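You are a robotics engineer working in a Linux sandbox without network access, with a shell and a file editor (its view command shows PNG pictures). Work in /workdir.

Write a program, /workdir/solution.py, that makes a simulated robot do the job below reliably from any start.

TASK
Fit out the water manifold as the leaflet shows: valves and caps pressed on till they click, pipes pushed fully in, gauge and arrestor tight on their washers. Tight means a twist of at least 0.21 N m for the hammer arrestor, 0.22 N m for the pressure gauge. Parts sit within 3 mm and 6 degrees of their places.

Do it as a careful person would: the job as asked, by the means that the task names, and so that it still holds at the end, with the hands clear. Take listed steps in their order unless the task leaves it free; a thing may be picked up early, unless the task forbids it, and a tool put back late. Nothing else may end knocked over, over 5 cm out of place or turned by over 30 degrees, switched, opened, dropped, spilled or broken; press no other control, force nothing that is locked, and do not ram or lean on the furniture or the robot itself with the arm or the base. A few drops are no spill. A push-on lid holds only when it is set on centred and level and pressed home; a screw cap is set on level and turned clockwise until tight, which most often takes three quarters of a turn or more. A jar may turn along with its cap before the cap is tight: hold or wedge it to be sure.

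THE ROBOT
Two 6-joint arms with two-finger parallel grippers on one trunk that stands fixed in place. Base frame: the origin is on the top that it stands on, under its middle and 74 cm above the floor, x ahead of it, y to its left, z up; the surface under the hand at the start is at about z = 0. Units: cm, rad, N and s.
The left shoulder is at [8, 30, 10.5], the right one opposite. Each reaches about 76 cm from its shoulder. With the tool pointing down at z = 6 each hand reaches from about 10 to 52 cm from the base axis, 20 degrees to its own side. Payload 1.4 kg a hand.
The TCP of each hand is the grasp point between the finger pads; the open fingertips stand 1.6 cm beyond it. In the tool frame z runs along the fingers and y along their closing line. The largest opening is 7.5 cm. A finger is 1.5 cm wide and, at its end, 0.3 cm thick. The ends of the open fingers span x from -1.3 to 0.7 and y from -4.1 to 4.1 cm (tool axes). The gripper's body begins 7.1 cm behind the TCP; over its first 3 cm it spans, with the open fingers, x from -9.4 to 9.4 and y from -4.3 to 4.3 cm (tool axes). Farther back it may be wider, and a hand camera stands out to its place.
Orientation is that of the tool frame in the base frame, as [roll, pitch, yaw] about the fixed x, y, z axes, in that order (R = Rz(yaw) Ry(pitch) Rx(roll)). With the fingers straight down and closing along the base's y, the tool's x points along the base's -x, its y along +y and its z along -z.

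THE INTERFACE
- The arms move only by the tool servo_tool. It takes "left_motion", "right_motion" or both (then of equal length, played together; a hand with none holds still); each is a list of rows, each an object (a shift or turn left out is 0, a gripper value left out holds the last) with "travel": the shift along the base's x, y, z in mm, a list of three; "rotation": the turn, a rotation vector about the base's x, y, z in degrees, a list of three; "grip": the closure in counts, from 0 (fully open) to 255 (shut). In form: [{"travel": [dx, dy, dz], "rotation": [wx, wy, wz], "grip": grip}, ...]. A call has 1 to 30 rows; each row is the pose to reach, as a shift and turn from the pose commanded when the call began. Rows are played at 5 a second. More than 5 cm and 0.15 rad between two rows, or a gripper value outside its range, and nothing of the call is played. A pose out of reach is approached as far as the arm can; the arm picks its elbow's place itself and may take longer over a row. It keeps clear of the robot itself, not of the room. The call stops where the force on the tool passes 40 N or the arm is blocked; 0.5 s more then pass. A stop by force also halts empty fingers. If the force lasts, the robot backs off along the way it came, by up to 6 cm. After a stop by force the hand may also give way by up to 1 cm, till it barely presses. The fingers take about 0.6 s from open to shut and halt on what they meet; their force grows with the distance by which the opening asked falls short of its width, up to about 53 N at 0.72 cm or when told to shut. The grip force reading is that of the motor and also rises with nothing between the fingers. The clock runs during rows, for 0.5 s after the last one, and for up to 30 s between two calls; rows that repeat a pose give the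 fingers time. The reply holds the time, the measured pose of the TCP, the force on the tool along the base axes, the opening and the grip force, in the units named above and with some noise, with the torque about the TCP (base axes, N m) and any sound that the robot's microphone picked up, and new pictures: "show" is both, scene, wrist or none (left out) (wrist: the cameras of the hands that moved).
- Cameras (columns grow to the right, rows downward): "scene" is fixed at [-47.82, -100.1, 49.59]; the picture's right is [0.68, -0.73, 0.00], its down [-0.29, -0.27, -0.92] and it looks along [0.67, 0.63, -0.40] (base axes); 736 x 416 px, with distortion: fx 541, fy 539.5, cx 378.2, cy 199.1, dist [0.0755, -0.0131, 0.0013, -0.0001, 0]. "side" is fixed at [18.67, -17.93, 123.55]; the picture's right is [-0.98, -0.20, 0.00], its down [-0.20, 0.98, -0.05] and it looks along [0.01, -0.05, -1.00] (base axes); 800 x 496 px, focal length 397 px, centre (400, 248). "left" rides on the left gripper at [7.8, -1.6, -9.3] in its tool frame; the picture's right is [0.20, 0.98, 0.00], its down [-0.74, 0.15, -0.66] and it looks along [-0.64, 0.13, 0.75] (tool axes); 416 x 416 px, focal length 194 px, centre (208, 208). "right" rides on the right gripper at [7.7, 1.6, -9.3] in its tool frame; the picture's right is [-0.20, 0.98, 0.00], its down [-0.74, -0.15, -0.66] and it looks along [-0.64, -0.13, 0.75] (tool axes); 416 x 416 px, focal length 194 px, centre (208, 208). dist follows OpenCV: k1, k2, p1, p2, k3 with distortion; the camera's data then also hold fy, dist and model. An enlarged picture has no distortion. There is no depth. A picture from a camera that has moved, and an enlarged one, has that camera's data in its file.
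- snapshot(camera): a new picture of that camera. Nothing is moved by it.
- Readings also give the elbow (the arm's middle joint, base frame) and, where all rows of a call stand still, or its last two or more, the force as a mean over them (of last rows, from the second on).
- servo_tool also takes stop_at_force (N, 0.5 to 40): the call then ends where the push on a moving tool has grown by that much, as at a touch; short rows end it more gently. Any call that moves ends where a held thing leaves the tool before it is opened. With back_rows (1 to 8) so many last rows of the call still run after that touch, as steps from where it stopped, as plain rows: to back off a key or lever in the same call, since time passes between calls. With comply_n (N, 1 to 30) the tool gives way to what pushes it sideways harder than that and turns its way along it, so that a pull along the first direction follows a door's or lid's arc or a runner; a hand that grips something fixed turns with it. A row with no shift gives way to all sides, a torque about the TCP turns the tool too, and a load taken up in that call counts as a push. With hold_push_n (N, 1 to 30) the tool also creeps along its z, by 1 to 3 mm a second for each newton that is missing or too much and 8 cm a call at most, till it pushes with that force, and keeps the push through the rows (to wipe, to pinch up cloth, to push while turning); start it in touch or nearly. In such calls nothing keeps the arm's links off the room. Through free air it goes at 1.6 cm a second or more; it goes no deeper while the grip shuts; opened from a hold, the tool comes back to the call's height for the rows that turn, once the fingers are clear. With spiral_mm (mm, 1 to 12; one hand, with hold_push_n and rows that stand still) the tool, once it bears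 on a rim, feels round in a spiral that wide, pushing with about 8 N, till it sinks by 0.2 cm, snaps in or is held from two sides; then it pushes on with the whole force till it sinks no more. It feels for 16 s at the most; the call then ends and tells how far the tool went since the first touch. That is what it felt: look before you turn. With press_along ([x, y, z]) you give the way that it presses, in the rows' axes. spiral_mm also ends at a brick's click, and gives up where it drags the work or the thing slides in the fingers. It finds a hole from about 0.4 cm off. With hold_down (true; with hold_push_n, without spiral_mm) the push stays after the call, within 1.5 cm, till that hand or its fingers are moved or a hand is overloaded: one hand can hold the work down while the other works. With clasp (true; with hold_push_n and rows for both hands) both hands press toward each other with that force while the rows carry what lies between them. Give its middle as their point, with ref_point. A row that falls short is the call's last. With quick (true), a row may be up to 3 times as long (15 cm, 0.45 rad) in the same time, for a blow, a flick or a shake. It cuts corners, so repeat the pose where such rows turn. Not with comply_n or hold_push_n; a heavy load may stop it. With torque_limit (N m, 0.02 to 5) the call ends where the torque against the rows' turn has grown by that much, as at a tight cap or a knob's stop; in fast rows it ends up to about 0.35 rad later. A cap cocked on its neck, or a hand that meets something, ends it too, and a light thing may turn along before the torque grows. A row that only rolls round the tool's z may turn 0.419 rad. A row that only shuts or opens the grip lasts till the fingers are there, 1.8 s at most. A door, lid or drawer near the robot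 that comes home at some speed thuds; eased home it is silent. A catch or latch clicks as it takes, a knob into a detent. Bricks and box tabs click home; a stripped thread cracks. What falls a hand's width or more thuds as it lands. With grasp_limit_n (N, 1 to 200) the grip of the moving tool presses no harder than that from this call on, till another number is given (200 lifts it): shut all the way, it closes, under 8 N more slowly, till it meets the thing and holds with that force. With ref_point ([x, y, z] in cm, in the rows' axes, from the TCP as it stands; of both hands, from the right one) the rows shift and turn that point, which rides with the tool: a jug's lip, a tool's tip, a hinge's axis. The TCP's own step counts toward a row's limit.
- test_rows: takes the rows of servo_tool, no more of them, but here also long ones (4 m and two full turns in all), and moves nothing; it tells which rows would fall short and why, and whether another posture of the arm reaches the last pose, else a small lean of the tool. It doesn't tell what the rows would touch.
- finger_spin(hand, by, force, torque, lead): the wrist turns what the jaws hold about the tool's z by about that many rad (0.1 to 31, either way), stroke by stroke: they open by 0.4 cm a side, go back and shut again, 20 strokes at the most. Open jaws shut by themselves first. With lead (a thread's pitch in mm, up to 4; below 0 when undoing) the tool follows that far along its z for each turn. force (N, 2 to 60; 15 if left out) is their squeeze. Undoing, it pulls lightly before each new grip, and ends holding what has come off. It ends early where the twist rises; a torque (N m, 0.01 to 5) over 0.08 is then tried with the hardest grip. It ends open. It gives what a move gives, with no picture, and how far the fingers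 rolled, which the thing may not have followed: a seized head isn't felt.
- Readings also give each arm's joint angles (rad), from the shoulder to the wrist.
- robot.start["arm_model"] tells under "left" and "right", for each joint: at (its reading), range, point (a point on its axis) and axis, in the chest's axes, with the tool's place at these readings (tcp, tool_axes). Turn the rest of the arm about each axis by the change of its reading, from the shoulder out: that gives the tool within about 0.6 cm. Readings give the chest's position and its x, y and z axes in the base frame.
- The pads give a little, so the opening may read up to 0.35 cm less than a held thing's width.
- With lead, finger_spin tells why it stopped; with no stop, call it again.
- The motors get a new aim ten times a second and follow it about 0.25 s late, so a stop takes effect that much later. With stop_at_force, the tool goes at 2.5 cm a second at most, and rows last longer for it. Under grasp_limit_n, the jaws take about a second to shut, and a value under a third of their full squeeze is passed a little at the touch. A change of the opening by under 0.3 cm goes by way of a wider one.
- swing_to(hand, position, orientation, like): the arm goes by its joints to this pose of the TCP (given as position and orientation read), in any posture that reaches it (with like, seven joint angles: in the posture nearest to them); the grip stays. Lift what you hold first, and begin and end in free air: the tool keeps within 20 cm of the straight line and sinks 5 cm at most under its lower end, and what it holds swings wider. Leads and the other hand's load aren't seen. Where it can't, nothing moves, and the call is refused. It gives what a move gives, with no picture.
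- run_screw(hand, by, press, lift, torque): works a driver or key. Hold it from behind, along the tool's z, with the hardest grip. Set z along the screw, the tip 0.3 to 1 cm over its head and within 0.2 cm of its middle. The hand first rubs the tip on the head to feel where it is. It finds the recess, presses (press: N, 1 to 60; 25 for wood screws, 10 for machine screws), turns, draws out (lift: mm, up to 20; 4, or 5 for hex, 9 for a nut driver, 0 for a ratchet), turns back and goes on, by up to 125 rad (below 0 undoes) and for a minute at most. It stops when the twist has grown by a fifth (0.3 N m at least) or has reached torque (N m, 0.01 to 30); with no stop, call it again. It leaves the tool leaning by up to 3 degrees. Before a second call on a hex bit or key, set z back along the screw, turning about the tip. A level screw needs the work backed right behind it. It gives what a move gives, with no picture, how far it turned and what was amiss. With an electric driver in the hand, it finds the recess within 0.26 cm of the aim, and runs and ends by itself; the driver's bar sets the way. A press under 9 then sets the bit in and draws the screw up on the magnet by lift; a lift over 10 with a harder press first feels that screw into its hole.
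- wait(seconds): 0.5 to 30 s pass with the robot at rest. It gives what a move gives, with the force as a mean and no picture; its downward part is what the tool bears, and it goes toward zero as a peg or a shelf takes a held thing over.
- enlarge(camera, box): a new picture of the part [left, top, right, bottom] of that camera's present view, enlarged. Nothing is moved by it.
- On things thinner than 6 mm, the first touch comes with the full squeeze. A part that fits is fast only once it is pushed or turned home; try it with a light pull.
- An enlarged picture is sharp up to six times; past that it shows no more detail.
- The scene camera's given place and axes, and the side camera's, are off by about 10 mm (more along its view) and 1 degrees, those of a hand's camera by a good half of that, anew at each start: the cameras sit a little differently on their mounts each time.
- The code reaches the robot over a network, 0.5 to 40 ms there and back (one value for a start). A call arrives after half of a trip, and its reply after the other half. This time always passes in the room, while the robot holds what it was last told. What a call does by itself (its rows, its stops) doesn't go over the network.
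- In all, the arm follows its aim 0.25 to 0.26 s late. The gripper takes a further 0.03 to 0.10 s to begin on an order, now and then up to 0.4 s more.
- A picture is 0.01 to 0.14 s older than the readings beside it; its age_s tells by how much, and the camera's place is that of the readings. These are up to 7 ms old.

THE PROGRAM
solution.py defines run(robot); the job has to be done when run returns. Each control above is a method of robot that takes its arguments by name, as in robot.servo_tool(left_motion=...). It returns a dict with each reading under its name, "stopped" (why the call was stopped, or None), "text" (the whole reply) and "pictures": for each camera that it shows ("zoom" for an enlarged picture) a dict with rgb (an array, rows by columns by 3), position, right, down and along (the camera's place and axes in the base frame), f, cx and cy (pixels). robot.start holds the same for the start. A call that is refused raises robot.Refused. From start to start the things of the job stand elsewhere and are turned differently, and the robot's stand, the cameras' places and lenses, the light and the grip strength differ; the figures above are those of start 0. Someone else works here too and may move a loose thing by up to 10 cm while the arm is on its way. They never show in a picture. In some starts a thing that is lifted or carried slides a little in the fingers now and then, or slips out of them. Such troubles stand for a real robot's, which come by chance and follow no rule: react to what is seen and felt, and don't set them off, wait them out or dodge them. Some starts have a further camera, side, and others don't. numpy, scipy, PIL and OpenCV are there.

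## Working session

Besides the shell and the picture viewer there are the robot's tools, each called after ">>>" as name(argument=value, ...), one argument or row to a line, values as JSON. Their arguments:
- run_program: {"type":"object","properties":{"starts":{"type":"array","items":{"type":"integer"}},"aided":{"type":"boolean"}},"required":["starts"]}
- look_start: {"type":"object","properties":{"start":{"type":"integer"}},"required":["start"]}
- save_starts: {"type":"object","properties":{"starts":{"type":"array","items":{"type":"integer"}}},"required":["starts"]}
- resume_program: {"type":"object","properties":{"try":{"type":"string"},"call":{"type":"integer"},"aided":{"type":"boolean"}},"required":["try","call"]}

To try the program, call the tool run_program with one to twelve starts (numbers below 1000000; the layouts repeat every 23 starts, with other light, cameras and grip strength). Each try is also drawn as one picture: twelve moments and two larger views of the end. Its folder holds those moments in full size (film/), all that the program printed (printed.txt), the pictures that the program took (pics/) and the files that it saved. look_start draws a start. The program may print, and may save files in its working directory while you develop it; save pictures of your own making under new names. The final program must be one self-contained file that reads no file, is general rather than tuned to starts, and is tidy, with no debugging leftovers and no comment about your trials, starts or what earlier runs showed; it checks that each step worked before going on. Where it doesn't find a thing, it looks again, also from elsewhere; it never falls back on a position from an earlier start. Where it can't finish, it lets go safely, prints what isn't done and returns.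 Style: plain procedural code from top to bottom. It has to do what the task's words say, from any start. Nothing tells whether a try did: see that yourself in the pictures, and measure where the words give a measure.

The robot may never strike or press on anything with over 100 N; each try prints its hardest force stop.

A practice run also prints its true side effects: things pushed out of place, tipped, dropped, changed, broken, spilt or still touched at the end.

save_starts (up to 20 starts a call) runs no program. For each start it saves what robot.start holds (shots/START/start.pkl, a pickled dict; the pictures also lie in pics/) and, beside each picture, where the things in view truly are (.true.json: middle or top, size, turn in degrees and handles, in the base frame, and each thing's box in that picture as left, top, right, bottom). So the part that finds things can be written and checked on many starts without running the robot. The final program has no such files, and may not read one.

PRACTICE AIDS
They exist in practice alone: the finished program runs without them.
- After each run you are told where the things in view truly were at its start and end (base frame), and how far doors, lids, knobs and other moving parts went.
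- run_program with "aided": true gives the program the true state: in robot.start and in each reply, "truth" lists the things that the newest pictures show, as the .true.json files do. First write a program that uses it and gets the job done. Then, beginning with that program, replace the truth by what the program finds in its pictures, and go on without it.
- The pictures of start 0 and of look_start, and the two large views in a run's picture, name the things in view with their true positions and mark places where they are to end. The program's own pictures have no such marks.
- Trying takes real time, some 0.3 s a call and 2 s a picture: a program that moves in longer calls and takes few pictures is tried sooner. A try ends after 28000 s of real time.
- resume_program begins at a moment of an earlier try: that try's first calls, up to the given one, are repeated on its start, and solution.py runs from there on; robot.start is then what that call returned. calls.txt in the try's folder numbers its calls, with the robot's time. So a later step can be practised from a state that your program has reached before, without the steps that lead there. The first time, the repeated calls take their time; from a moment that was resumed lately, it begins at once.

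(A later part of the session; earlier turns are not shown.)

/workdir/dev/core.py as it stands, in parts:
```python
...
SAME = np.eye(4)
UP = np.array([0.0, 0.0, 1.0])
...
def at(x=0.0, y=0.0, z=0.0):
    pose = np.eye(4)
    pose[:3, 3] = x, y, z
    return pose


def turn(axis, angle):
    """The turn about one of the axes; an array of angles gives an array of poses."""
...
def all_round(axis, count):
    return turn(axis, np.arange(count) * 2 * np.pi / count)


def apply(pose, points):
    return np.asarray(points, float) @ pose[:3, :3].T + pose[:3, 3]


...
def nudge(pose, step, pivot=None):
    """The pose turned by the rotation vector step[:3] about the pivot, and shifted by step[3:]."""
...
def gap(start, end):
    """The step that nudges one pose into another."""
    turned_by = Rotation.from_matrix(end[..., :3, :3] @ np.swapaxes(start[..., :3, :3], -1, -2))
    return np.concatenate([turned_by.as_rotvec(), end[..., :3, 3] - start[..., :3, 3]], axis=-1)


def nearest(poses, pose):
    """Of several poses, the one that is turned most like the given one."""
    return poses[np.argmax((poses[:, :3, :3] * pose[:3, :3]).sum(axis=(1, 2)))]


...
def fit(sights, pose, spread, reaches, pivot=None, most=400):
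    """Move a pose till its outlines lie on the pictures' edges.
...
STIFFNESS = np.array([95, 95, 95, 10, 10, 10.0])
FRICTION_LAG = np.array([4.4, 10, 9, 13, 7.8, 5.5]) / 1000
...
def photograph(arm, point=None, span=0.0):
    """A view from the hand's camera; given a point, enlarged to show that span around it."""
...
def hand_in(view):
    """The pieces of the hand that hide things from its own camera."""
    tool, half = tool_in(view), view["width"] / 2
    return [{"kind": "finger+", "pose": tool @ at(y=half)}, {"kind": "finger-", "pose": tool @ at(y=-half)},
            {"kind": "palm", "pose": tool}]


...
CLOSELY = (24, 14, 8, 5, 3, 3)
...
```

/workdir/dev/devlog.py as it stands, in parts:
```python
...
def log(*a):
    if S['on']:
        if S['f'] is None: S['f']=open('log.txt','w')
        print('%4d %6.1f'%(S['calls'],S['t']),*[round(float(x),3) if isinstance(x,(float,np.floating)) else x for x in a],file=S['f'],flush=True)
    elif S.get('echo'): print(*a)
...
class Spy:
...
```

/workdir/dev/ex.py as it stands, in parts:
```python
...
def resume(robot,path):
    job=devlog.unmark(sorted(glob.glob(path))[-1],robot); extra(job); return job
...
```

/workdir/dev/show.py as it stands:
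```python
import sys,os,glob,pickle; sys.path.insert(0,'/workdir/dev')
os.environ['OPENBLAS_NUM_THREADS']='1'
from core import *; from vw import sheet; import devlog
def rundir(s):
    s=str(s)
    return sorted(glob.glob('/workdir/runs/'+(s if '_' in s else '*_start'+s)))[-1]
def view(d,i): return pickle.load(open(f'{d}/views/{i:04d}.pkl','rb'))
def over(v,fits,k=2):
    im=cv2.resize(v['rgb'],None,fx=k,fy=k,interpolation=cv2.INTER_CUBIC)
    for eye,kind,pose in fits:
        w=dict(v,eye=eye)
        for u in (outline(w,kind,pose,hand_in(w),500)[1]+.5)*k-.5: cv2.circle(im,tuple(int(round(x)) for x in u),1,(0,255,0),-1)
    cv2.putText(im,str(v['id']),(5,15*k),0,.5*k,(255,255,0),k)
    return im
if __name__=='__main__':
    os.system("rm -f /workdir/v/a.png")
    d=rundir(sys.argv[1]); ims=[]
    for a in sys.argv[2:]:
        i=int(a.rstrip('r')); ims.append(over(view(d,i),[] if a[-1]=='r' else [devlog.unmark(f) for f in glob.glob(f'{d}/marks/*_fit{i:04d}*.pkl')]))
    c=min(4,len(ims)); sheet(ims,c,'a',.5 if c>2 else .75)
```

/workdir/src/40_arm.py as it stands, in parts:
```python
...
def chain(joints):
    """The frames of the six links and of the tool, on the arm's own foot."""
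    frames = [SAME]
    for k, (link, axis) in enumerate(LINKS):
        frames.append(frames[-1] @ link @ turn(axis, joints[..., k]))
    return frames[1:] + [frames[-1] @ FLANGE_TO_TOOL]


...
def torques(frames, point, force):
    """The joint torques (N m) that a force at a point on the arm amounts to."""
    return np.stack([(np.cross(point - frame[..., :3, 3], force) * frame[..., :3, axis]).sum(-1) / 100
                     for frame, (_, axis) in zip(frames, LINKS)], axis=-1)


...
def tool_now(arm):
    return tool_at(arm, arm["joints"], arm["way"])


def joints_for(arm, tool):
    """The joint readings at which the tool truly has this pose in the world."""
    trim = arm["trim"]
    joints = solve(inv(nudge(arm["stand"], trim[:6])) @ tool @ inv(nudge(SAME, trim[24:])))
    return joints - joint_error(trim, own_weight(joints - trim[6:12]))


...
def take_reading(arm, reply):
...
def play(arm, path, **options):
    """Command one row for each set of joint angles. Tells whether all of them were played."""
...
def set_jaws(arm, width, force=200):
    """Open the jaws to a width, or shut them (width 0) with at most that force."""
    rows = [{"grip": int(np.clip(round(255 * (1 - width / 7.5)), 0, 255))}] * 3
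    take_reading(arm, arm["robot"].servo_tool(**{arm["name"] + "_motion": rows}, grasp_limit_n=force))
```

View /workdir/v/a.png

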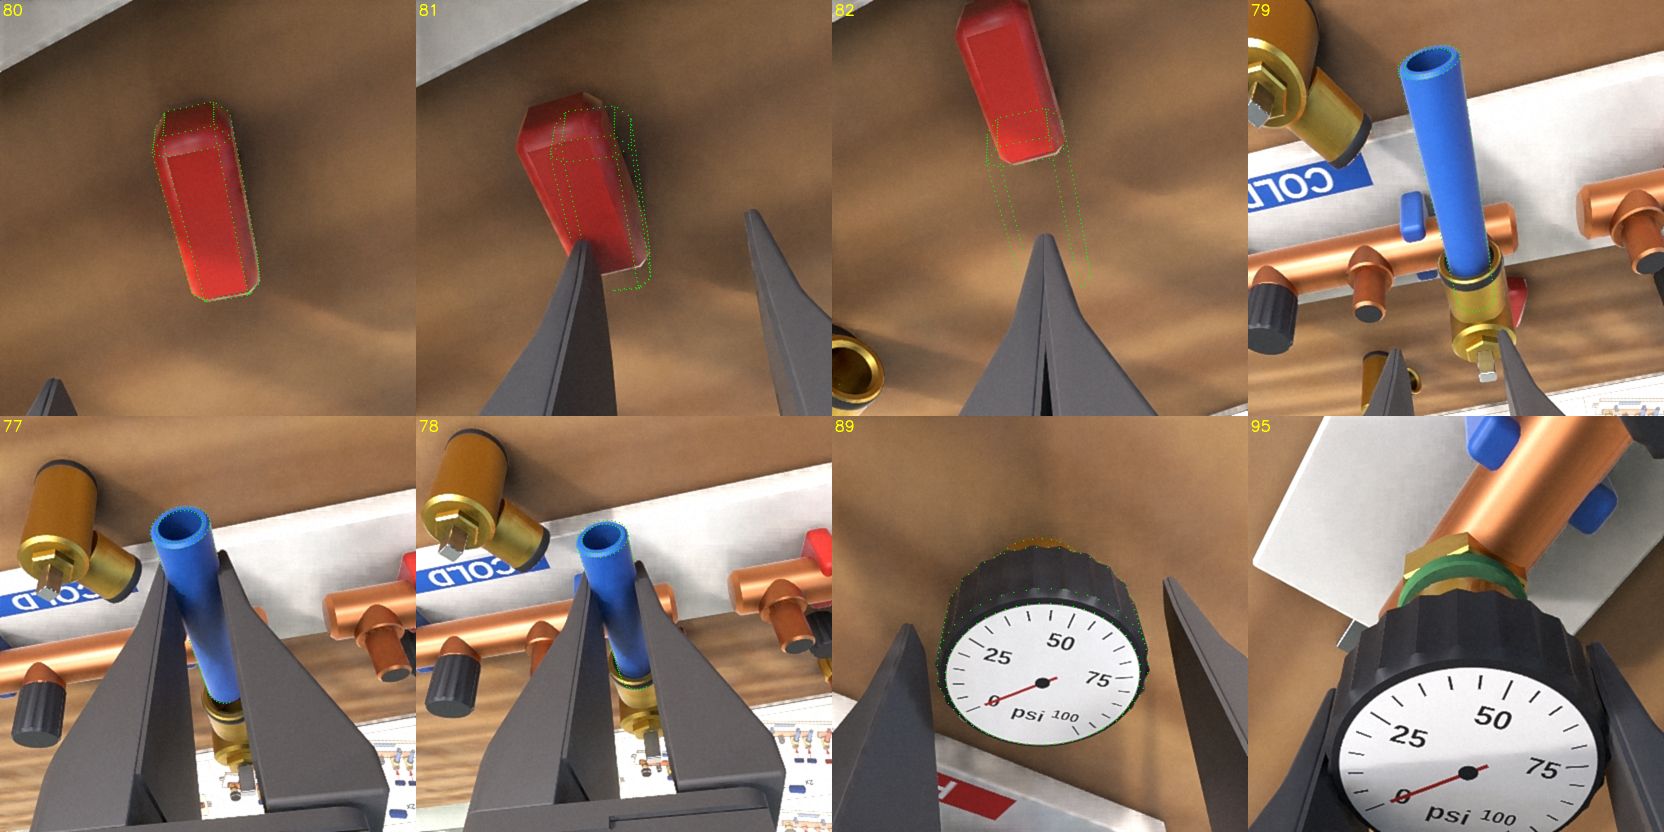

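```bash
cd /workdir; tail -2 runs/010_start1/calls.txt; cat > solution.py <<'E'
import sys
sys.path.insert(0,'/workdir/dev')
from ex import *
def run(robot):
    robot=devlog.Spy(robot); job=resume(robot,'/workdir/runs/010_start1/marks/0469_job.pkl'); arm=job['arms'][0]
    part=arm['load']; A=at(0,-21.5,0); T0=tool_now(arm); T0=nearest(A@at(z=6.55)@all_round(Z,720),T0@part['held'])@inv(part['held'])
    B=inv(nudge(arm['stand'],arm['trim'][:6]))
    def cmd(a,dz,F,sg):
        q=joints_for(arm,at(z=dz)@A@turn(Z,a)@inv(A)@T0); q2=joints_for(arm,at(z=dz)@A@turn(Z,a+.2*sg)@inv(A)@T0)
        return q+FRICTION_LAG*np.clip((q2-q)/.004,-1,1)+torques(chain(q),apply(B@A,(0,0,8)),-F*UP)/STIFFNESS
    def st(tag):
        e=gap(A@at(z=6.55),tool_now(arm)@part['held']); log('TURN',tag,round(arm['joints'][5],3),e[3:],'F',arm['force'],'Tq',arm['reply']['right_ft_torque'],'w',arm['width'],(1000*(arm['aim']-arm['joints'])).round()); return e[5]
    play(arm,[cmd(0,0,10,0)]*4); dz=st('press'); play(arm,[cmd(0,dz,0,0)]*4); dz=st('rest'); a=0; tot=0
    for stroke in range(6):
        set_jaws(arm,7); photograph(arm,(0,-21.5,9),10)
        play(arm,[cmd(x,dz,0,1) for x in np.linspace(a,1.5,20)]); a=1.5; set_jaws(arm,0); st('grip')
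        for k in range(7):
            ok=play(arm,[cmd(x,dz,3,-1) for x in (a-.14,a-.28,a-.42,a-.42,a-.42)]); a-=.42; tot+=.42; dz=st(round(tot,2))
            if not ok: return
E
```

```text
469 705.2 s servo_tool
470 705.3 s enlarge
```

>>> resume_program(
  try="010_start1",
  call=469,
)

```text
start 1: the program ran to its end; ended at 844 s after 73 calls; force stops 0; side effects: wm gauge is still touched; picture: runs/011_start1/film.png
truly, at the start (base frame, cm): red tee handle middle [24.1, 20.0, 0.9], turned 167.0 degrees; red pipe middle [11.0, 3.4, 0.8], turned -111.0 degrees; red tee handle middle [39.1, -32.1, 0.9], turned -13.0 degrees; red pipe middle [13.5, -4.6, 0.8], turned -62.0 degrees; blue tee handle middle [40.1, 4.6, 0.9], turned -109.0 degrees; blue pipe middle [37.5, 13.9, 0.8], turned -126.0 degrees; blue tee handle middle [48.5, -4.6, 0.9], turned -71.0 degrees; blue pipe middle [18.4, -10.8, 0.8], turned -88.0 degrees; fiber washer middle [21.0, -63.4, 1.8], turned -90.0 degrees; fiber washer middle [20.9, -69.6, 1.8], turned -93.0 degrees; stop valve middle [29.8, -69.0, 3.4], turned 52.0 degrees; stop valve middle [43.2, -74.7, 3.4], turned 124.0 degrees; stop valve middle [21.7, -39.2, 3.4], turned 119.0 degrees; stop valve middle [44.0, -42.8, 3.4], turned -152.0 degrees; blanking cap middle [45.2, -54.7, 1.4], turned 15.0 degrees; blanking cap middle [39.8, -20.7, 1.4], turned 153.0 degrees
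truly, at the end (base frame, cm): red tee handle middle [24.1, 20.0, 0.9], turned 167.0 degrees; red pipe middle [11.0, 3.4, 0.8], turned -111.0 degrees; red tee handle middle [50.1, -39.0, 0.8], turned 8.0 degrees; red pipe middle [13.5, -4.6, 0.8], turned -62.0 degrees; blue tee handle middle [40.1, 4.6, 0.9], turned -109.0 degrees; blue pipe middle [37.5, 13.9, 0.8], turned -126.0 degrees; blue tee handle middle [48.5, -4.6, 0.9], turned -71.0 degrees; blue pipe middle [24.1, -33.8, 9.0], turned -91.0 degrees; fiber washer middle [30.0, -51.5, 5.7], turned -75.0 degrees; fiber washer middle [30.0, -8.5, 5.7], turned 75.0 degrees; stop valve middle [28.8, -33.9, 8.8], turned -91.0 degrees; stop valve middle [43.2, -74.7, 3.4], turned 124.0 degrees; stop valve middle [21.7, -39.2, 3.4], turned 119.0 degrees; stop valve middle [44.0, -42.8, 3.4], turned -152.0 degrees; blanking cap middle [30.0, -44.7, 6.8], turned 106.0 degrees; blanking cap middle [39.8, -20.7, 1.4], turned 153.0 degrees
```

```bash
cd /workdir; d=$(ls -d runs/* | tail -1); echo $d; cat $d/log.txt | cut -c1-170
```

```text
runs/011_start1
 470  707.2 TURN press 0.024 [0.15 0.05 0.  ] F [-0.72  0.29  8.22] Tq [-0.01, 0.04, 0.0] w 5.05 [ -2.  30.  25. -44.   1. -10.]
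 471  708.6 TURN rest 0.024 [0.12 0.08 0.09] F [ 0.73 -1.57  1.27] Tq [0.06, 0.01, 0.01] w 5.05 [ -2.  -0.   4.  -3.  -0. -10.]
 475  715.9 TURN grip -1.341 [0.22 0.17 0.06] F [ 2.17 -2.06  0.7 ] Tq [0.11, -0.01, -0.03] w 5.08 [ -3. -12.  10. -11.  -0. -13.]
 476  717.7 TURN 0.42 -0.949 [ 0.05  0.07 -0.02] F [-3.27  3.19 -0.11] Tq [-0.39, -0.12, 0.11] w 5.08 [ -8.   9.   6.  -2. -14.   2.]
 477  719.2 TURN 0.84 -0.574 [ 0.09  0.   -0.03] F [-2.6   1.65  0.83] Tq [0.2, -0.03, 0.06] w 5.08 [-7. 12.  7. -5. -9.  9.]
 478  720.8 TURN 1.26 -0.204 [ 0.16 -0.04 -0.02] F [-2.96  1.38  0.42] Tq [0.34, -0.04, 0.1] w 5.08 [-7. 13.  3. -9. -4. 12.]
 479  722.4 TURN 1.68 0.166 [ 0.15 -0.11 -0.01] F [-0.05 -1.12  1.59] Tq [0.0, -0.2, 0.07] w 5.08 [ -6.  -3.  21. -23.   0.  12.]
 480  723.9 TURN 2.1 0.544 [ 0.11 -0.12 -0.03] F [ 2.42 -3.6   4.05] Tq [0.24, 0.06, 0.11] w 5.08 [ -5.  -7.  24. -25.   4.   8.]
 481  725.5 TURN 2.52 0.927 [ 0.07 -0.12 -0.04] F [ 2.54 -4.29  3.86] Tq [0.12, -0.09, 0.07] w 5.08 [ -5.  -6.  23. -21.   7.   8.]
 482  727.0 TURN 2.94 1.318 [-0.05 -0.14 -0.06] F [ 2.79 -3.87  3.85] Tq [-0.08, 0.13, 0.09] w 5.08 [ -1.  -5.  22. -17.   8.  15.]
 487  739.1 TURN grip -1.337 [ 0.21  0.2  -0.2 ] F [ 1.51 -1.19  0.39] Tq [0.14, 0.13, -0.04] w 5.05 [ -5. -10.   2.  -3.  -3. -17.]
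 488  740.9 TURN 3.36 -0.948 [ 0.12  0.11 -0.27] F [-5.21  4.59 -0.02] Tq [-0.57, -0.26, 0.09] w 5.05 [ -8.  15.  -5.  10. -11.   1.]
 489  742.5 TURN 3.78 -0.574 [ 0.18  0.01 -0.3 ] F [-2.97  2.47  0.68] Tq [-0.11, -0.1, 0.1] w 5.05 [-8. 14.  4.  1. -9. 10.]
 490  744.0 TURN 4.2 -0.203 [ 0.18 -0.13 -0.31] F [-3.12  2.7   0.56] Tq [-0.01, -0.01, 0.11] w 5.05 [-5. 16. -1. -3. -4. 11.]
 491  745.6 TURN 4.62 0.165 [ 0.16 -0.21 -0.3 ] F [ 2.33 -2.29  4.54] Tq [0.04, -0.02, 0.07] w 5.05 [ -5.   1.  16. -16.  -1.  13.]
 492  747.1 TURN 5.04 0.536 [ 0.1  -0.18 -0.3 ] F [ 1.73 -2.82  3.6 ] Tq [0.03, -0.29, 0.06] w 5.05 [ -7.  -7.  26. -25.   0.  16.]
 493  748.7 TURN 5.46 0.93 [ 0.04 -0.18 -0.33] F [ 3.06 -4.63  4.02] Tq [0.13, -0.03, 0.06] w 5.05 [ -5.  -7.  25. -23.   3.   5.]
 494  750.2 TURN 5.88 1.326 [-0.1  -0.22 -0.32] F [ 3.59 -4.47  5.22] Tq [0.22, 0.29, 0.08] w 5.05 [ -2.  -2.  21. -16.   2.   8.]
 499  762.4 TURN grip -1.337 [ 0.12  0.14 -0.45] F [ 1.45 -1.29  0.45] Tq [0.1, 0.04, -0.02] w 5.1 [ -2. -11.   4.  -6.  -3. -17.]
 500  764.2 TURN 6.3 -0.953 [-0.02  0.08 -0.51] F [-4.42  2.67  0.22] Tq [-0.15, -0.15, 0.1] w 5.1 [ -8.  13.  -3.   4. -16.   6.]
 501  765.8 TURN 6.72 -0.576 [ 0.01  0.04 -0.52] F [-4.13  2.61  0.5 ] Tq [-0.05, -0.15, 0.09] w 5.1 [ -7.  13.   5.  -6. -11.  11.]
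 502  767.3 TURN 7.14 -0.204 [ 0.05 -0.02 -0.53] F [-3.82  3.18 -0.01] Tq [0.04, -0.09, 0.13] w 5.1 [ -5.  12.   3. -12.  -4.  12.]
 503  768.9 TURN 7.56 0.165 [ 0.01 -0.09 -0.51] F [ 0.91 -0.63  1.  ] Tq [0.02, -0.05, 0.13] w 5.1 [ -4.  -3.  21. -27.  -1.  13.]
 504  770.5 TURN 7.98 0.542 [ 0.   -0.12 -0.53] F [ 2.3  -2.15  3.68] Tq [-0.04, 0.01, 0.08] w 5.1 [ -4.  -0.  16. -20.   2.   9.]
 505  772.0 TURN 8.4 0.928 [-0.03 -0.11 -0.54] F [ 3.45 -4.36  4.29] Tq [0.12, 0.08, 0.14] w 5.1 [ -5.  -3.  20. -21.   4.   7.]
 506  773.6 TURN 8.82 1.328 [-0.01 -0.07 -0.56] F [ 2.87 -3.99  4.79] Tq [0.11, 0.11, 0.15] w 5.1 [ -6.  -3.  21. -17.   4.   6.]
 511  786.1 TURN grip -1.337 [ 0.26  0.25 -0.7 ] F [ 3.66 -3.55  0.85] Tq [0.44, 0.34, -0.09] w 5.02 [ -7. -14.   8.  -8.  -3. -17.]
 512  787.9 TURN 9.24 -0.953 [ 0.15  0.17 -0.73] F [-3.83  2.77 -0.2 ] Tq [-0.06, -0.18, 0.11] w 5.02 [-11.  11.   2.   2. -12.   6.]
 513  789.4 TURN 9.66 -0.578 [ 0.21  0.   -0.75] F [-3.73  2.61 -0.08] Tq [0.05, -0.14, 0.11] w 5.02 [-8. 16.  2.  3. -7. 13.]
 514  791.0 TURN 10.08 -0.203 [ 0.2  -0.13 -0.78] F [-3.34  2.84  0.81] Tq [-0.21, -0.18, 0.11] w 5.02 [-4. 14.  0. -3. -2. 10.]
 515  792.5 TURN 10.5 0.165 [ 0.18 -0.21 -0.77] F [ 2.64 -2.49  3.69] Tq [-0.04, -0.07, 0.08] w 5.02 [ -6.  -2.  20. -19.  -2.  14.]
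 516  794.1 TURN 10.92 0.547 [ 0.12 -0.21 -0.78] F [ 2.64 -4.19  4.86] Tq [0.1, 0.02, 0.11] w 5.02 [ -7.  -2.  19. -18.  -2.   5.]
 517  795.6 TURN 11.34 0.919 [ 0.   -0.28 -0.77] F [ 2.04 -3.6   3.29] Tq [-0.08, -0.2, 0.12] w 5.02 [ -5.  -6.  26. -21.  -0.  16.]
 518  797.2 TURN 11.76 1.325 [-0.1  -0.19 -0.81] F [ 2.   -3.88  3.86] Tq [0.07, -0.14, 0.11] w 5.02 [ -3.  -4.  21. -16.   1.   8.]
 523  810.3 TURN grip -1.343 [ 0.09  0.08 -0.89] F [ 2.43 -1.87  0.39] Tq [0.09, 0.08, -0.07] w 5.08 [  1. -11.   7.  -9.  -2. -11.]
 524  812.1 TURN 12.18 -0.949 [-0.02  0.1  -0.94] F [-4.85  2.94  0.1 ] Tq [-0.11, -0.12, 0.08] w 5.08 [ -8.  10.   3.  -1. -16.   3.]
 525  813.6 TURN 12.6 -0.577 [ 0.01  0.04 -0.95] F [-0.68 -0.34  3.  ] Tq [0.26, -0.04, 0.1] w 5.08 [ -7.  15.   3.  -4. -10.  12.]
 526  815.2 TURN 13.02 -0.202 [ 0.04  0.   -0.95] F [-2.44  1.11  1.74] Tq [0.14, -0.15, 0.12] w 5.08 [-5. 18. -4. -7. -3. 10.]
 527  816.8 TURN 13.44 0.171 [ 0.07  0.03 -0.97] F [ 1.58 -3.41  4.18] Tq [0.21, -0.24, 0.11] w 5.08 [ -8.  -2.  17. -25.  -1.   7.]
 528  818.3 TURN 13.86 0.54 [ 0.03 -0.01 -0.98] F [ 1.93 -2.95  3.21] Tq [0.09, -0.23, 0.11] w 5.08 [ -6.  -4.  20. -26.   5.  12.]
 529  819.9 TURN 14.28 0.92 [ 0.01 -0.01 -0.97] F [ 1.39 -2.98  3.21] Tq [-0.08, -0.33, 0.09] w 5.08 [ -4.  -7.  25. -27.  10.  14.]
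 530  821.4 TURN 14.7 1.32 [-0.02 -0.04 -0.98] F [ 1.78 -3.08  2.72] Tq [-0.25, -0.39, 0.08] w 5.08 [ -3.  -4.  21. -18.   9.  13.]
 535  833.1 TURN grip -1.344 [ 0.18  0.18 -1.07] F [ 2.79 -2.16  0.18] Tq [0.18, 0.14, -0.05] w 5.02 [ -2. -17.  14. -15.   1. -10.]
 536  834.9 TURN 15.12 -0.96 [ 0.1   0.11 -1.13] F [-3.89  2.3  -0.23] Tq [0.21, 0.07, 0.07] w 5.02 [-6. 12.  2.  2. -8. 14.]
 537  836.4 TURN 15.54 -0.581 [ 0.11  0.03 -1.13] F [-3.73  2.24  0.27] Tq [0.05, -0.03, 0.11] w 5.02 [-4. 15.  4. -3. -2. 16.]
 538  838.0 TURN 15.96 -0.205 [ 0.16 -0.05 -1.14] F [-3.03  1.32  0.49] Tq [0.12, -0.03, 0.07] w 5.02 [-4. 14.  1. -7.  0. 12.]
 539  839.6 TURN 16.38 0.163 [ 0.12 -0.13 -1.14] F [ 1.08 -1.35  1.6 ] Tq [0.01, -0.28, 0.13] w 5.02 [ -4.  -5.  22. -25.   2.  15.]
 540  841.1 TURN 16.8 0.532 [ 0.11 -0.1  -1.17] F [ 0.27 -1.83  0.98] Tq [0.01, -0.47, 0.09] w 5.02 [ -5. -11.  29. -29.   7.  20.]
 541  842.7 TURN 17.22 0.917 [ 0.07 -0.07 -1.17] F [-0.95 -1.94  2.6 ] Tq [-0.18, -0.8, 0.09] w 5.02 [ -4.  -8.  26. -25.  11.  18.]
 542  844.2 TURN 17.64 1.327 [-0.01 -0.08 -1.19] F [ 1.21 -3.86  4.41] Tq [0.16, -0.11, 0.08] w 5.02 [ -3.  -3.  20. -17.   8.   6.]
```

```bash
cd /workdir; python dev/show.py 1 $(ls runs/011_start1/views | cut -c1-4); cat > /tmp/t.py <<'E'
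import sys; sys.path.insert(0,'/workdir/dev')
from show import *
d=rundir(1)
for f in sorted(os.listdir(d+'/views')):
    v=view(d,int(f[:4])); P,s,_=fit([(v,'gauge',SAME,hand_in(v))],at(0,-21.5,6.3),[.02,.02,.01,.2,.2,.5],CLOSELY); print(f,s,gap(at(0,-21.5,0),P))
E
python /tmp/t.py
```

```text
0095.pkl 0.5973257653944041 [ 0.01  0.01 -0.    0.09  0.13  6.63]
0096.pkl 0.6057956540275933 [ 0.01 -0.01  0.    0.07  0.01  6.53]
0097.pkl 0.6246013368871098 [ 0.01 -0.01  0.    0.07 -0.03  6.48]
0098.pkl 0.591768674567407 [ 0.01 -0.01  0.    0.07  0.02  6.39]
0099.pkl 0.6076135809285852 [ 0.01 -0.01  0.    0.07  0.03  6.29]
0100.pkl 0.6137244028303449 [ 0.01 -0.01  0.    0.04 -0.04  6.2 ]
```

View /workdir/v/a.png

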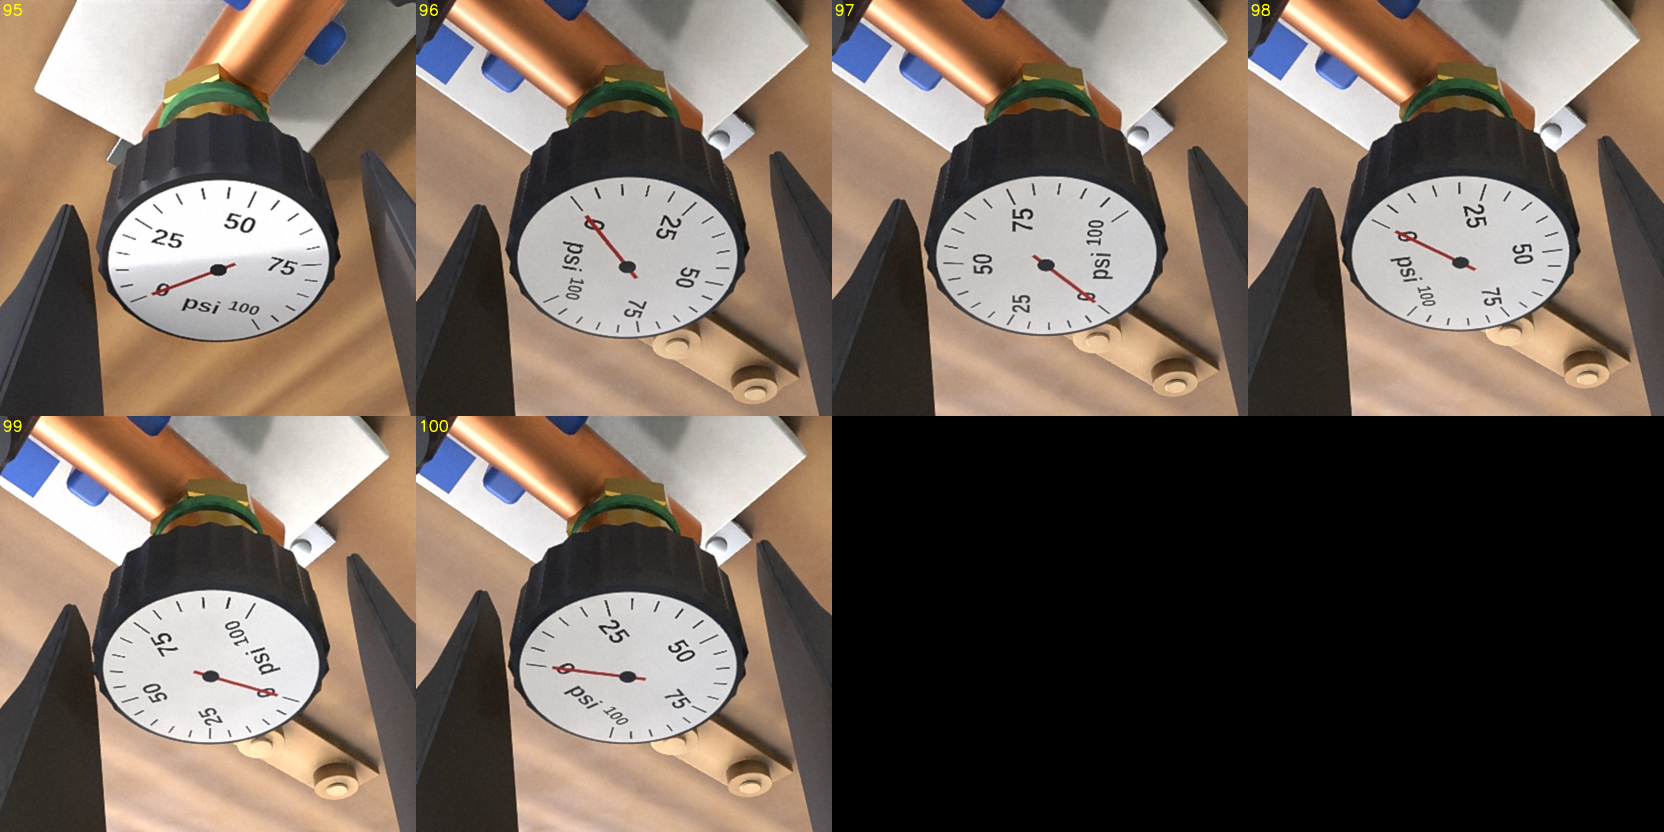

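```bash
cd /workdir; python - <<'E'
s=open('solution.py').read()
s=s[:s.index("    play(arm,[cmd(0,0,10,0)]*4)")]+'''    a=1.5-7*.42; take_reading(arm,robot.start); arm['aim']=cmd(a,-1.17,3,-1); tot=17.64; dz=-.55; devlog.S['calls']=542
    for stroke in range(4):
        set_jaws(arm,7)
        play(arm,[cmd(x,dz,0,1) for x in np.linspace(a,1.5,20)]); a=1.5;  photograph(arm,(0,-21.5,9),10); set_jaws(arm,0); st('grip')
        while a>-1.5:
            d=.1 if tot>19.5 else .4
            ok=play(arm,[cmd(x,dz,3,-1) for x in (a-d,a-d,a-d)]); a-=d; tot+=d; st(round(tot,2))
            if not ok or 'crack' in arm['reply']['text'] or tot>25: 
                set_jaws(arm,7); photograph(arm,(0,-21.5,9),10); return
'''
open('solution.py','w').write(s)
E
```

```text
(no output)
```

>>> resume_program(
  try="011_start1",
  call=542,
)

```text
start 1: the program ran to its end; ended at 951 s after 76 calls; force stops 0; side effects: none; picture: runs/012_start1/film.png
truly, at the start (base frame, cm): red tee handle middle [24.1, 20.0, 0.9], turned 167.0 degrees; red pipe middle [11.0, 3.4, 0.8], turned -111.0 degrees; red tee handle middle [39.1, -32.1, 0.9], turned -13.0 degrees; red pipe middle [13.5, -4.6, 0.8], turned -62.0 degrees; blue tee handle middle [40.1, 4.6, 0.9], turned -109.0 degrees; blue pipe middle [37.5, 13.9, 0.8], turned -126.0 degrees; blue tee handle middle [48.5, -4.6, 0.9], turned -71.0 degrees; blue pipe middle [18.4, -10.8, 0.8], turned -88.0 degrees; fiber washer middle [21.0, -63.4, 1.8], turned -90.0 degrees; fiber washer middle [20.9, -69.6, 1.8], turned -93.0 degrees; stop valve middle [29.8, -69.0, 3.4], turned 52.0 degrees; stop valve middle [43.2, -74.7, 3.4], turned 124.0 degrees; stop valve middle [21.7, -39.2, 3.4], turned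 119.0 degrees; stop valve middle [44.0, -42.8, 3.4], turned -152.0 degrees; blanking cap middle [45.2, -54.7, 1.4], turned 15.0 degrees; blanking cap middle [39.8, -20.7, 1.4], turned 153.0 degrees
truly, at the end (base frame, cm): red tee handle middle [24.1, 20.0, 0.9], turned 167.0 degrees; red pipe middle [11.0, 3.4, 0.8], turned -111.0 degrees; red tee handle middle [50.1, -39.0, 0.8], turned 8.0 degrees; red pipe middle [13.5, -4.6, 0.8], turned -62.0 degrees; blue tee handle middle [40.1, 4.6, 0.9], turned -109.0 degrees; blue pipe middle [37.5, 13.9, 0.8], turned -126.0 degrees; blue tee handle middle [48.5, -4.6, 0.9], turned -71.0 degrees; blue pipe middle [24.1, -33.8, 9.0], turned -91.0 degrees; fiber washer middle [30.0, -51.5, 5.7], turned -75.0 degrees; fiber washer middle [30.0, -8.5, 5.7], turned 75.0 degrees; stop valve middle [28.8, -33.9, 8.8], turned -91.0 degrees; stop valve middle [43.2, -74.7, 3.4], turned 124.0 degrees; stop valve middle [21.7, -39.2, 3.4], turned 119.0 degrees; stop valve middle [44.0, -42.8, 3.4], turned -152.0 degrees; blanking cap middle [30.0, -44.7, 6.8], turned 106.0 degrees; blanking cap middle [39.8, -20.7, 1.4], turned 153.0 degrees
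```

```bash
cd /workdir; d=$(ls -d runs/* | tail -1); echo $d; cat $d/log.txt | sed 's/F \[[^]]*\]//' | cut -c13-170; python /tmp/t.py
```

```text
runs/012_start1
TURN grip -1.34 [ 0.2   0.15 -0.62]  Tq [0.03, 0.09, -0.08] w 5.1 [ -2. -11.   8.  -8.  -0. -14.]
TURN 18.04 -0.973 [ 0.08  0.1  -0.67]  Tq [-0.08, -0.02, 0.12] w 5.1 [ -8.  18.  -5.   9. -12.   8.]
TURN 18.44 -0.607 [ 0.13 -0.01 -0.67]  Tq [-0.21, 0.07, 0.11] w 5.1 [ -7.  13.   1.   3. -10.   7.]
TURN 18.84 -0.253 [ 0.15 -0.08 -0.69]  Tq [-0.16, -0.04, 0.11] w 5.1 [-7. 10.  5. -9. -7.  8.]
TURN 19.24 0.096 [ 0.18 -0.12 -0.68]  Tq [0.07, -0.02, 0.12] w 5.1 [ -8.  -6.  19. -18.  -4.  12.]
TURN 19.64 0.452 [ 0.08 -0.17 -0.69]  Tq [0.13, -0.28, 0.06] w 5.1 [ -7.  -7.  20. -20.  -2.  10.]
TURN 19.74 0.542 [ 0.08 -0.17 -0.69]  Tq [0.13, 0.23, 0.14] w 5.1 [ -6.  -7.  20. -20.   1.  10.]
TURN 19.84 0.637 [ 0.09 -0.14 -0.69]  Tq [0.09, 0.21, 0.09] w 5.1 [ -6.  -7.  20. -20.   1.   4.]
TURN 19.94 0.724 [ 0.05 -0.15 -0.69]  Tq [0.05, -0.17, 0.11] w 5.1 [ -6.  -8.  21. -20.   2.   9.]
TURN 20.04 0.8 [ 0.03 -0.16 -0.69]  Tq [-0.12, -0.62, 0.07] w 5.1 [ -4. -14.  28. -25.   6.  23.]
TURN 20.14 0.894 [ 0.01 -0.13 -0.73]  Tq [-0.04, -0.37, 0.14] w 5.1 [ -4. -11.  23. -20.   7.  23.]
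TURN 20.24 0.994 [ 0.01 -0.12 -0.73]  Tq [0.08, -0.09, 0.13] w 5.1 [ -4. -10.  22. -20.   8.  15.]
TURN 20.34 1.087 [-0.02 -0.13 -0.73]  Tq [-0.13, -0.37, 0.13] w 5.1 [ -2. -10.  22. -18.   9.  16.]
TURN 20.44 1.191 [-0.05 -0.13 -0.73]  Tq [0.18, 0.26, 0.1] w 5.1 [ -1.  -6.  17. -15.   9.   7.]
TURN 20.54 1.275 [-0.05 -0.11 -0.73]  Tq [-0.51, -0.87, 0.07] w 5.1 [ -3.  -9.  21. -16.   7.  19.]
TURN 20.64 1.367 [-0.02 -0.07 -0.72]  Tq [-0.58, -0.88, 0.04] w 5.1 [ -3. -13.  26. -18.   7.  25.]
TURN grip -1.336 [ 0.18  0.16 -0.67]  Tq [0.28, 0.24, -0.06] w 5.05 [ -4. -15.  10. -10.  -3. -18.]
TURN 20.74 -1.247 [ 0.03  0.16 -0.73]  Tq [-0.21, -0.25, 0.09] w 5.05 [ -9.  12.   0.   6. -15.   0.]
TURN 20.84 -1.158 [ 0.04  0.12 -0.73]  Tq [-0.08, 0.02, 0.11] w 5.05 [ -7.  13.  -2.   6. -12.   6.]
TURN 20.94 -1.07 [ 0.05  0.11 -0.73]  Tq [-0.09, -0.04, 0.1] w 5.05 [ -7.  15.  -4.   7. -12.  12.]
TURN 21.04 -0.972 [ 0.04  0.1  -0.74]  Tq [-0.37, -0.12, 0.15] w 5.05 [ -7.  13.  -1.   4. -11.   7.]
TURN 21.14 -0.878 [ 0.05  0.1  -0.74]  Tq [-0.2, -0.06, 0.11] w 5.05 [ -7.  11.   1.   2. -11.   5.]
TURN 21.24 -0.786 [ 0.04  0.07 -0.73]  Tq [-0.53, -0.2, 0.1] w 5.05 [ -6.  11.   1.   1. -10.   5.]
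TURN 21.34 -0.7 [ 0.06  0.07 -0.73]  Tq [0.09, -0.03, 0.12] w 5.05 [ -8.  10.   3.  -1. -11.   9.]
TURN 21.44 -0.608 [ 0.07  0.06 -0.74]  Tq [-0.07, -0.1, 0.07] w 5.05 [-7.  9.  3. -2. -9.  8.]
TURN 21.54 -0.524 [ 0.1   0.02 -0.74]  Tq [-0.04, 0.01, 0.12] w 5.05 [-7.  9.  3. -1. -7. 13.]
TURN 21.64 -0.435 [ 0.1   0.01 -0.75]  Tq [-0.05, 0.05, 0.13] w 5.05 [-6.  9.  3. -2. -5. 13.]
TURN 21.74 -0.343 [ 0.13 -0.   -0.76]  Tq [-0.03, -0.05, 0.14] w 5.05 [-6.  9.  3. -4. -4. 10.]
TURN 21.84 -0.255 [ 0.15 -0.06 -0.76]  Tq [0.11, -0.05, 0.06] w 5.05 [-6. 11.  1. -4. -4. 10.]
TURN 21.94 -0.167 [ 0.18 -0.03 -0.76]  Tq [0.14, 0.05, 0.1] w 5.05 [-6.  6.  3. -6. -2. 10.]
TURN 22.04 -0.079 [ 0.18 -0.05 -0.76]  Tq [0.16, 0.09, 0.14] w 5.05 [-6.  1. 10. -7. -1. 11.]
TURN 22.14 0.01 [ 0.15 -0.09 -0.76]  Tq [0.12, 0.03, 0.11] w 5.05 [ -5.  -6.  15. -11.   0.   9.]
TURN 22.24 0.097 [ 0.17 -0.08 -0.76]  Tq [0.08, -0.14, 0.11] w 5.05 [ -6.  -6.  15. -15.   0.  10.]
TURN 22.34 0.184 [ 0.15 -0.13 -0.76]  Tq [0.1, -0.02, 0.13] w 5.05 [ -5.  -4.  14. -15.   1.  11.]
TURN 22.44 0.271 [ 0.14 -0.1  -0.76]  Tq [0.03, -0.03, 0.11] w 5.05 [ -6.  -7.  17. -18.   2.  14.]
TURN 22.54 0.364 [ 0.15 -0.09 -0.76]  Tq [0.16, 0.06, 0.15] w 5.05 [ -6. -11.  21. -23.   3.   9.]
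TURN 22.64 0.447 [ 0.1  -0.11 -0.75]  Tq [0.23, -0.08, 0.11] w 5.05 [ -5. -14.  25. -26.   4.  15.]
TURN 22.74 0.542 [ 0.09 -0.12 -0.75]  Tq [0.26, -0.05, 0.08] w 5.05 [ -4. -12.  23. -24.   5.  10.]
TURN 22.84 0.627 [ 0.07 -0.12 -0.76]  Tq [0.23, 0.16, 0.12] w 5.05 [ -5. -13.  25. -24.   6.  15.]
TURN 22.94 0.716 [ 0.07 -0.1  -0.76]  Tq [0.0, -0.32, 0.12] w 5.05 [ -5. -14.  26. -25.   7.  17.]
TURN 23.04 0.811 [ 0.05 -0.1  -0.76]  Tq [0.27, 0.05, 0.13] w 5.05 [ -5. -16.  27. -26.   7.  13.]
TURN 23.14 0.897 [ 0.02 -0.11 -0.77]  Tq [-0.2, -0.79, 0.13] w 5.05 [ -6. -16.  28. -26.   5.  19.]
TURN 23.24 0.998 [-0.01 -0.12 -0.78]  Tq [-0.06, -0.29, 0.06] w 5.05 [ -3. -14.  25. -23.   8.  11.]
TURN 23.34 1.087 [-0.02 -0.11 -0.78]  Tq [-0.1, -0.42, 0.11] w 5.05 [ -4. -15.  26. -22.   7.  17.]
TURN 23.44 1.183 [ 0.   -0.07 -0.79]  Tq [-0.04, -0.26, 0.12] w 5.05 [ -4. -13.  23. -19.   9.  15.]
TURN 23.54 1.29 [-0.01 -0.06 -0.79]  Tq [0.24, 0.11, 0.1] w 5.05 [ -5.  -9.  19. -15.   8.   5.]
TURN 23.64 1.389 [ 0.01 -0.03 -0.76]  Tq [0.02, -0.22, 0.08] w 5.05 [ -6.  -9.  20. -16.   3.   3.]
TURN grip -1.341 [ 0.2   0.21 -0.64]  Tq [0.33, 0.3, -0.1] w 5.1 [ -3. -15.  12. -13.   1. -13.]
TURN 23.74 -1.247 [ 0.07  0.16 -0.69]  Tq [-0.58, -0.47, 0.09] w 5.1 [ -7.  11.   4.   3. -11.   0.]
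TURN 23.84 -1.167 [ 0.09  0.12 -0.69]  Tq [-0.01, 0.14, 0.14] w 5.1 [ -8.  14.  -0.   5. -12.  15.]
TURN 23.94 -1.076 [ 0.1   0.12 -0.67]  Tq [0.43, 0.21, 0.09] w 5.1 [ -8.  13.   1.   3. -10.  18.]
TURN 24.04 -0.967 [ 0.1   0.09 -0.68]  Tq [-0.21, -0.1, 0.12] w 5.1 [ -8.  10.   5.   1. -12.   2.]
TURN 24.14 -0.881 [ 0.13  0.08 -0.68]  Tq [0.17, 0.08, 0.09] w 5.1 [ -7.   9.   6.  -1. -10.   8.]
TURN 24.24 -0.796 [ 0.13  0.07 -0.67]  Tq [0.23, 0.05, 0.08] w 5.1 [-8. 11.  3.  0. -9. 14.]
TURN 24.34 -0.701 [ 0.14  0.05 -0.68]  Tq [0.19, 0.02, 0.11] w 5.1 [-6. 10.  5. -1. -7. 11.]
TURN 24.44 -0.613 [ 0.17  0.07 -0.68]  Tq [0.28, 0.02, 0.06] w 5.1 [-7.  9.  6. -2. -5. 12.]
TURN 24.54 -0.526 [ 0.19  0.03 -0.68]  Tq [0.25, -0.11, 0.13] w 5.1 [-7. 11.  4.  0. -4. 15.]
TURN 24.64 -0.436 [ 0.21  0.03 -0.68]  Tq [0.34, -0.16, 0.14] w 5.1 [-7. 13.  1.  1. -2. 14.]
TURN 24.74 -0.345 [ 0.22  0.01 -0.68]  Tq [0.03, -0.17, 0.11] w 5.1 [-7. 14. -0.  0. -2. 12.]
TURN 24.84 -0.252 [ 0.22 -0.01 -0.7 ]  Tq [0.2, -0.22, 0.12] w 5.1 [-6. 13.  1. -4. -1.  7.]
TURN 24.94 -0.169 [ 0.21 -0.04 -0.69]  Tq [0.08, -0.13, 0.11] w 5.1 [-7.  8.  4. -6. -2. 12.]
TURN 25.04 -0.082 [ 0.19 -0.07 -0.69]  Tq [0.17, -0.28, 0.09] w 5.1 [ -6.   0.  14. -10.   0.  13.]
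0095.pkl 0.5684715717761958 [-0.01  0.01  0.    0.06  0.07  6.15]
0096.pkl 0.5722644708170933 [-0.    0.01  0.    0.06  0.11  6.08]
0097.pkl 0.5781005115982993 [-0.01  0.01  0.    0.04  0.06  5.99]
0098.pkl 0.6159264242614044 [ 0.01  0.01 -0.    0.02  0.04  5.91]
```

```bash
cd /workdir; python - <<'E'
s=open('solution.py').read()
s=s[:s.index("    for stroke in range(4):")]+'''    near=0
    for stroke in range(8):
        set_jaws(arm,7)
        play(arm,[cmd(x,dz,0,1) for x in np.linspace(a,1.5,20)]); a=1.5;  photograph(arm,(0,-21.5,9),10); set_jaws(arm,0); st('grip')
        while a>-1.5:
            d=.04 if near else .12 if tot>24.5 else .6
            ok=play(arm,[cmd(x,dz,3,-1) for x in (a-d/2,a-d,a-d,a-d)]); a-=d; tot+=d
            if near or (arm['aim']-arm['joints'])[5]>.03: st(round(tot,2)); near+=1
            if not ok or 'crack' in arm['reply']['text'] or near>30: 
                set_jaws(arm,7); photograph(arm,(0,-21.5,9),10); return
'''
open('solution.py','w').write(s)
E
```

```text
(no output)
```

>>> resume_program(
  try="011_start1",
  call=542,
)

```text
start 1: the program ran to its end; ended at 955 s after 63 calls; force stops 0; side effects: none; picture: runs/013_start1/film.png
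truly, at the start (base frame, cm): red tee handle middle [24.1, 20.0, 0.9], turned 167.0 degrees; red pipe middle [11.0, 3.4, 0.8], turned -111.0 degrees; red tee handle middle [39.1, -32.1, 0.9], turned -13.0 degrees; red pipe middle [13.5, -4.6, 0.8], turned -62.0 degrees; blue tee handle middle [40.1, 4.6, 0.9], turned -109.0 degrees; blue pipe middle [37.5, 13.9, 0.8], turned -126.0 degrees; blue tee handle middle [48.5, -4.6, 0.9], turned -71.0 degrees; blue pipe middle [18.4, -10.8, 0.8], turned -88.0 degrees; fiber washer middle [21.0, -63.4, 1.8], turned -90.0 degrees; fiber washer middle [20.9, -69.6, 1.8], turned -93.0 degrees; stop valve middle [29.8, -69.0, 3.4], turned 52.0 degrees; stop valve middle [43.2, -74.7, 3.4], turned 124.0 degrees; stop valve middle [21.7, -39.2, 3.4], turned 119.0 degrees; stop valve middle [44.0, -42.8, 3.4], turned -152.0 degrees; blanking cap middle [45.2, -54.7, 1.4], turned 15.0 degrees; blanking cap middle [39.8, -20.7, 1.4], turned 153.0 degrees
truly, at the end (base frame, cm): red tee handle middle [24.1, 20.0, 0.9], turned 167.0 degrees; red pipe middle [11.0, 3.4, 0.8], turned -111.0 degrees; red tee handle middle [50.1, -39.0, 0.8], turned 8.0 degrees; red pipe middle [13.5, -4.6, 0.8], turned -62.0 degrees; blue tee handle middle [40.1, 4.6, 0.9], turned -109.0 degrees; blue pipe middle [37.5, 13.9, 0.8], turned -126.0 degrees; blue tee handle middle [48.5, -4.6, 0.9], turned -71.0 degrees; blue pipe middle [24.1, -33.8, 9.0], turned -91.0 degrees; fiber washer middle [30.0, -51.5, 5.6], turned -76.0 degrees; fiber washer middle [30.0, -8.5, 5.7], turned 75.0 degrees; stop valve middle [28.8, -33.9, 8.8], turned -91.0 degrees; stop valve middle [43.2, -74.7, 3.4], turned 124.0 degrees; stop valve middle [21.7, -39.2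, 3.4], turned 119.0 degrees; stop valve middle [44.0, -42.8, 3.4], turned -152.0 degrees; blanking cap middle [30.0, -44.7, 6.8], turned 106.0 degrees; blanking cap middle [39.8, -20.7, 1.4], turned 153.0 degrees
```

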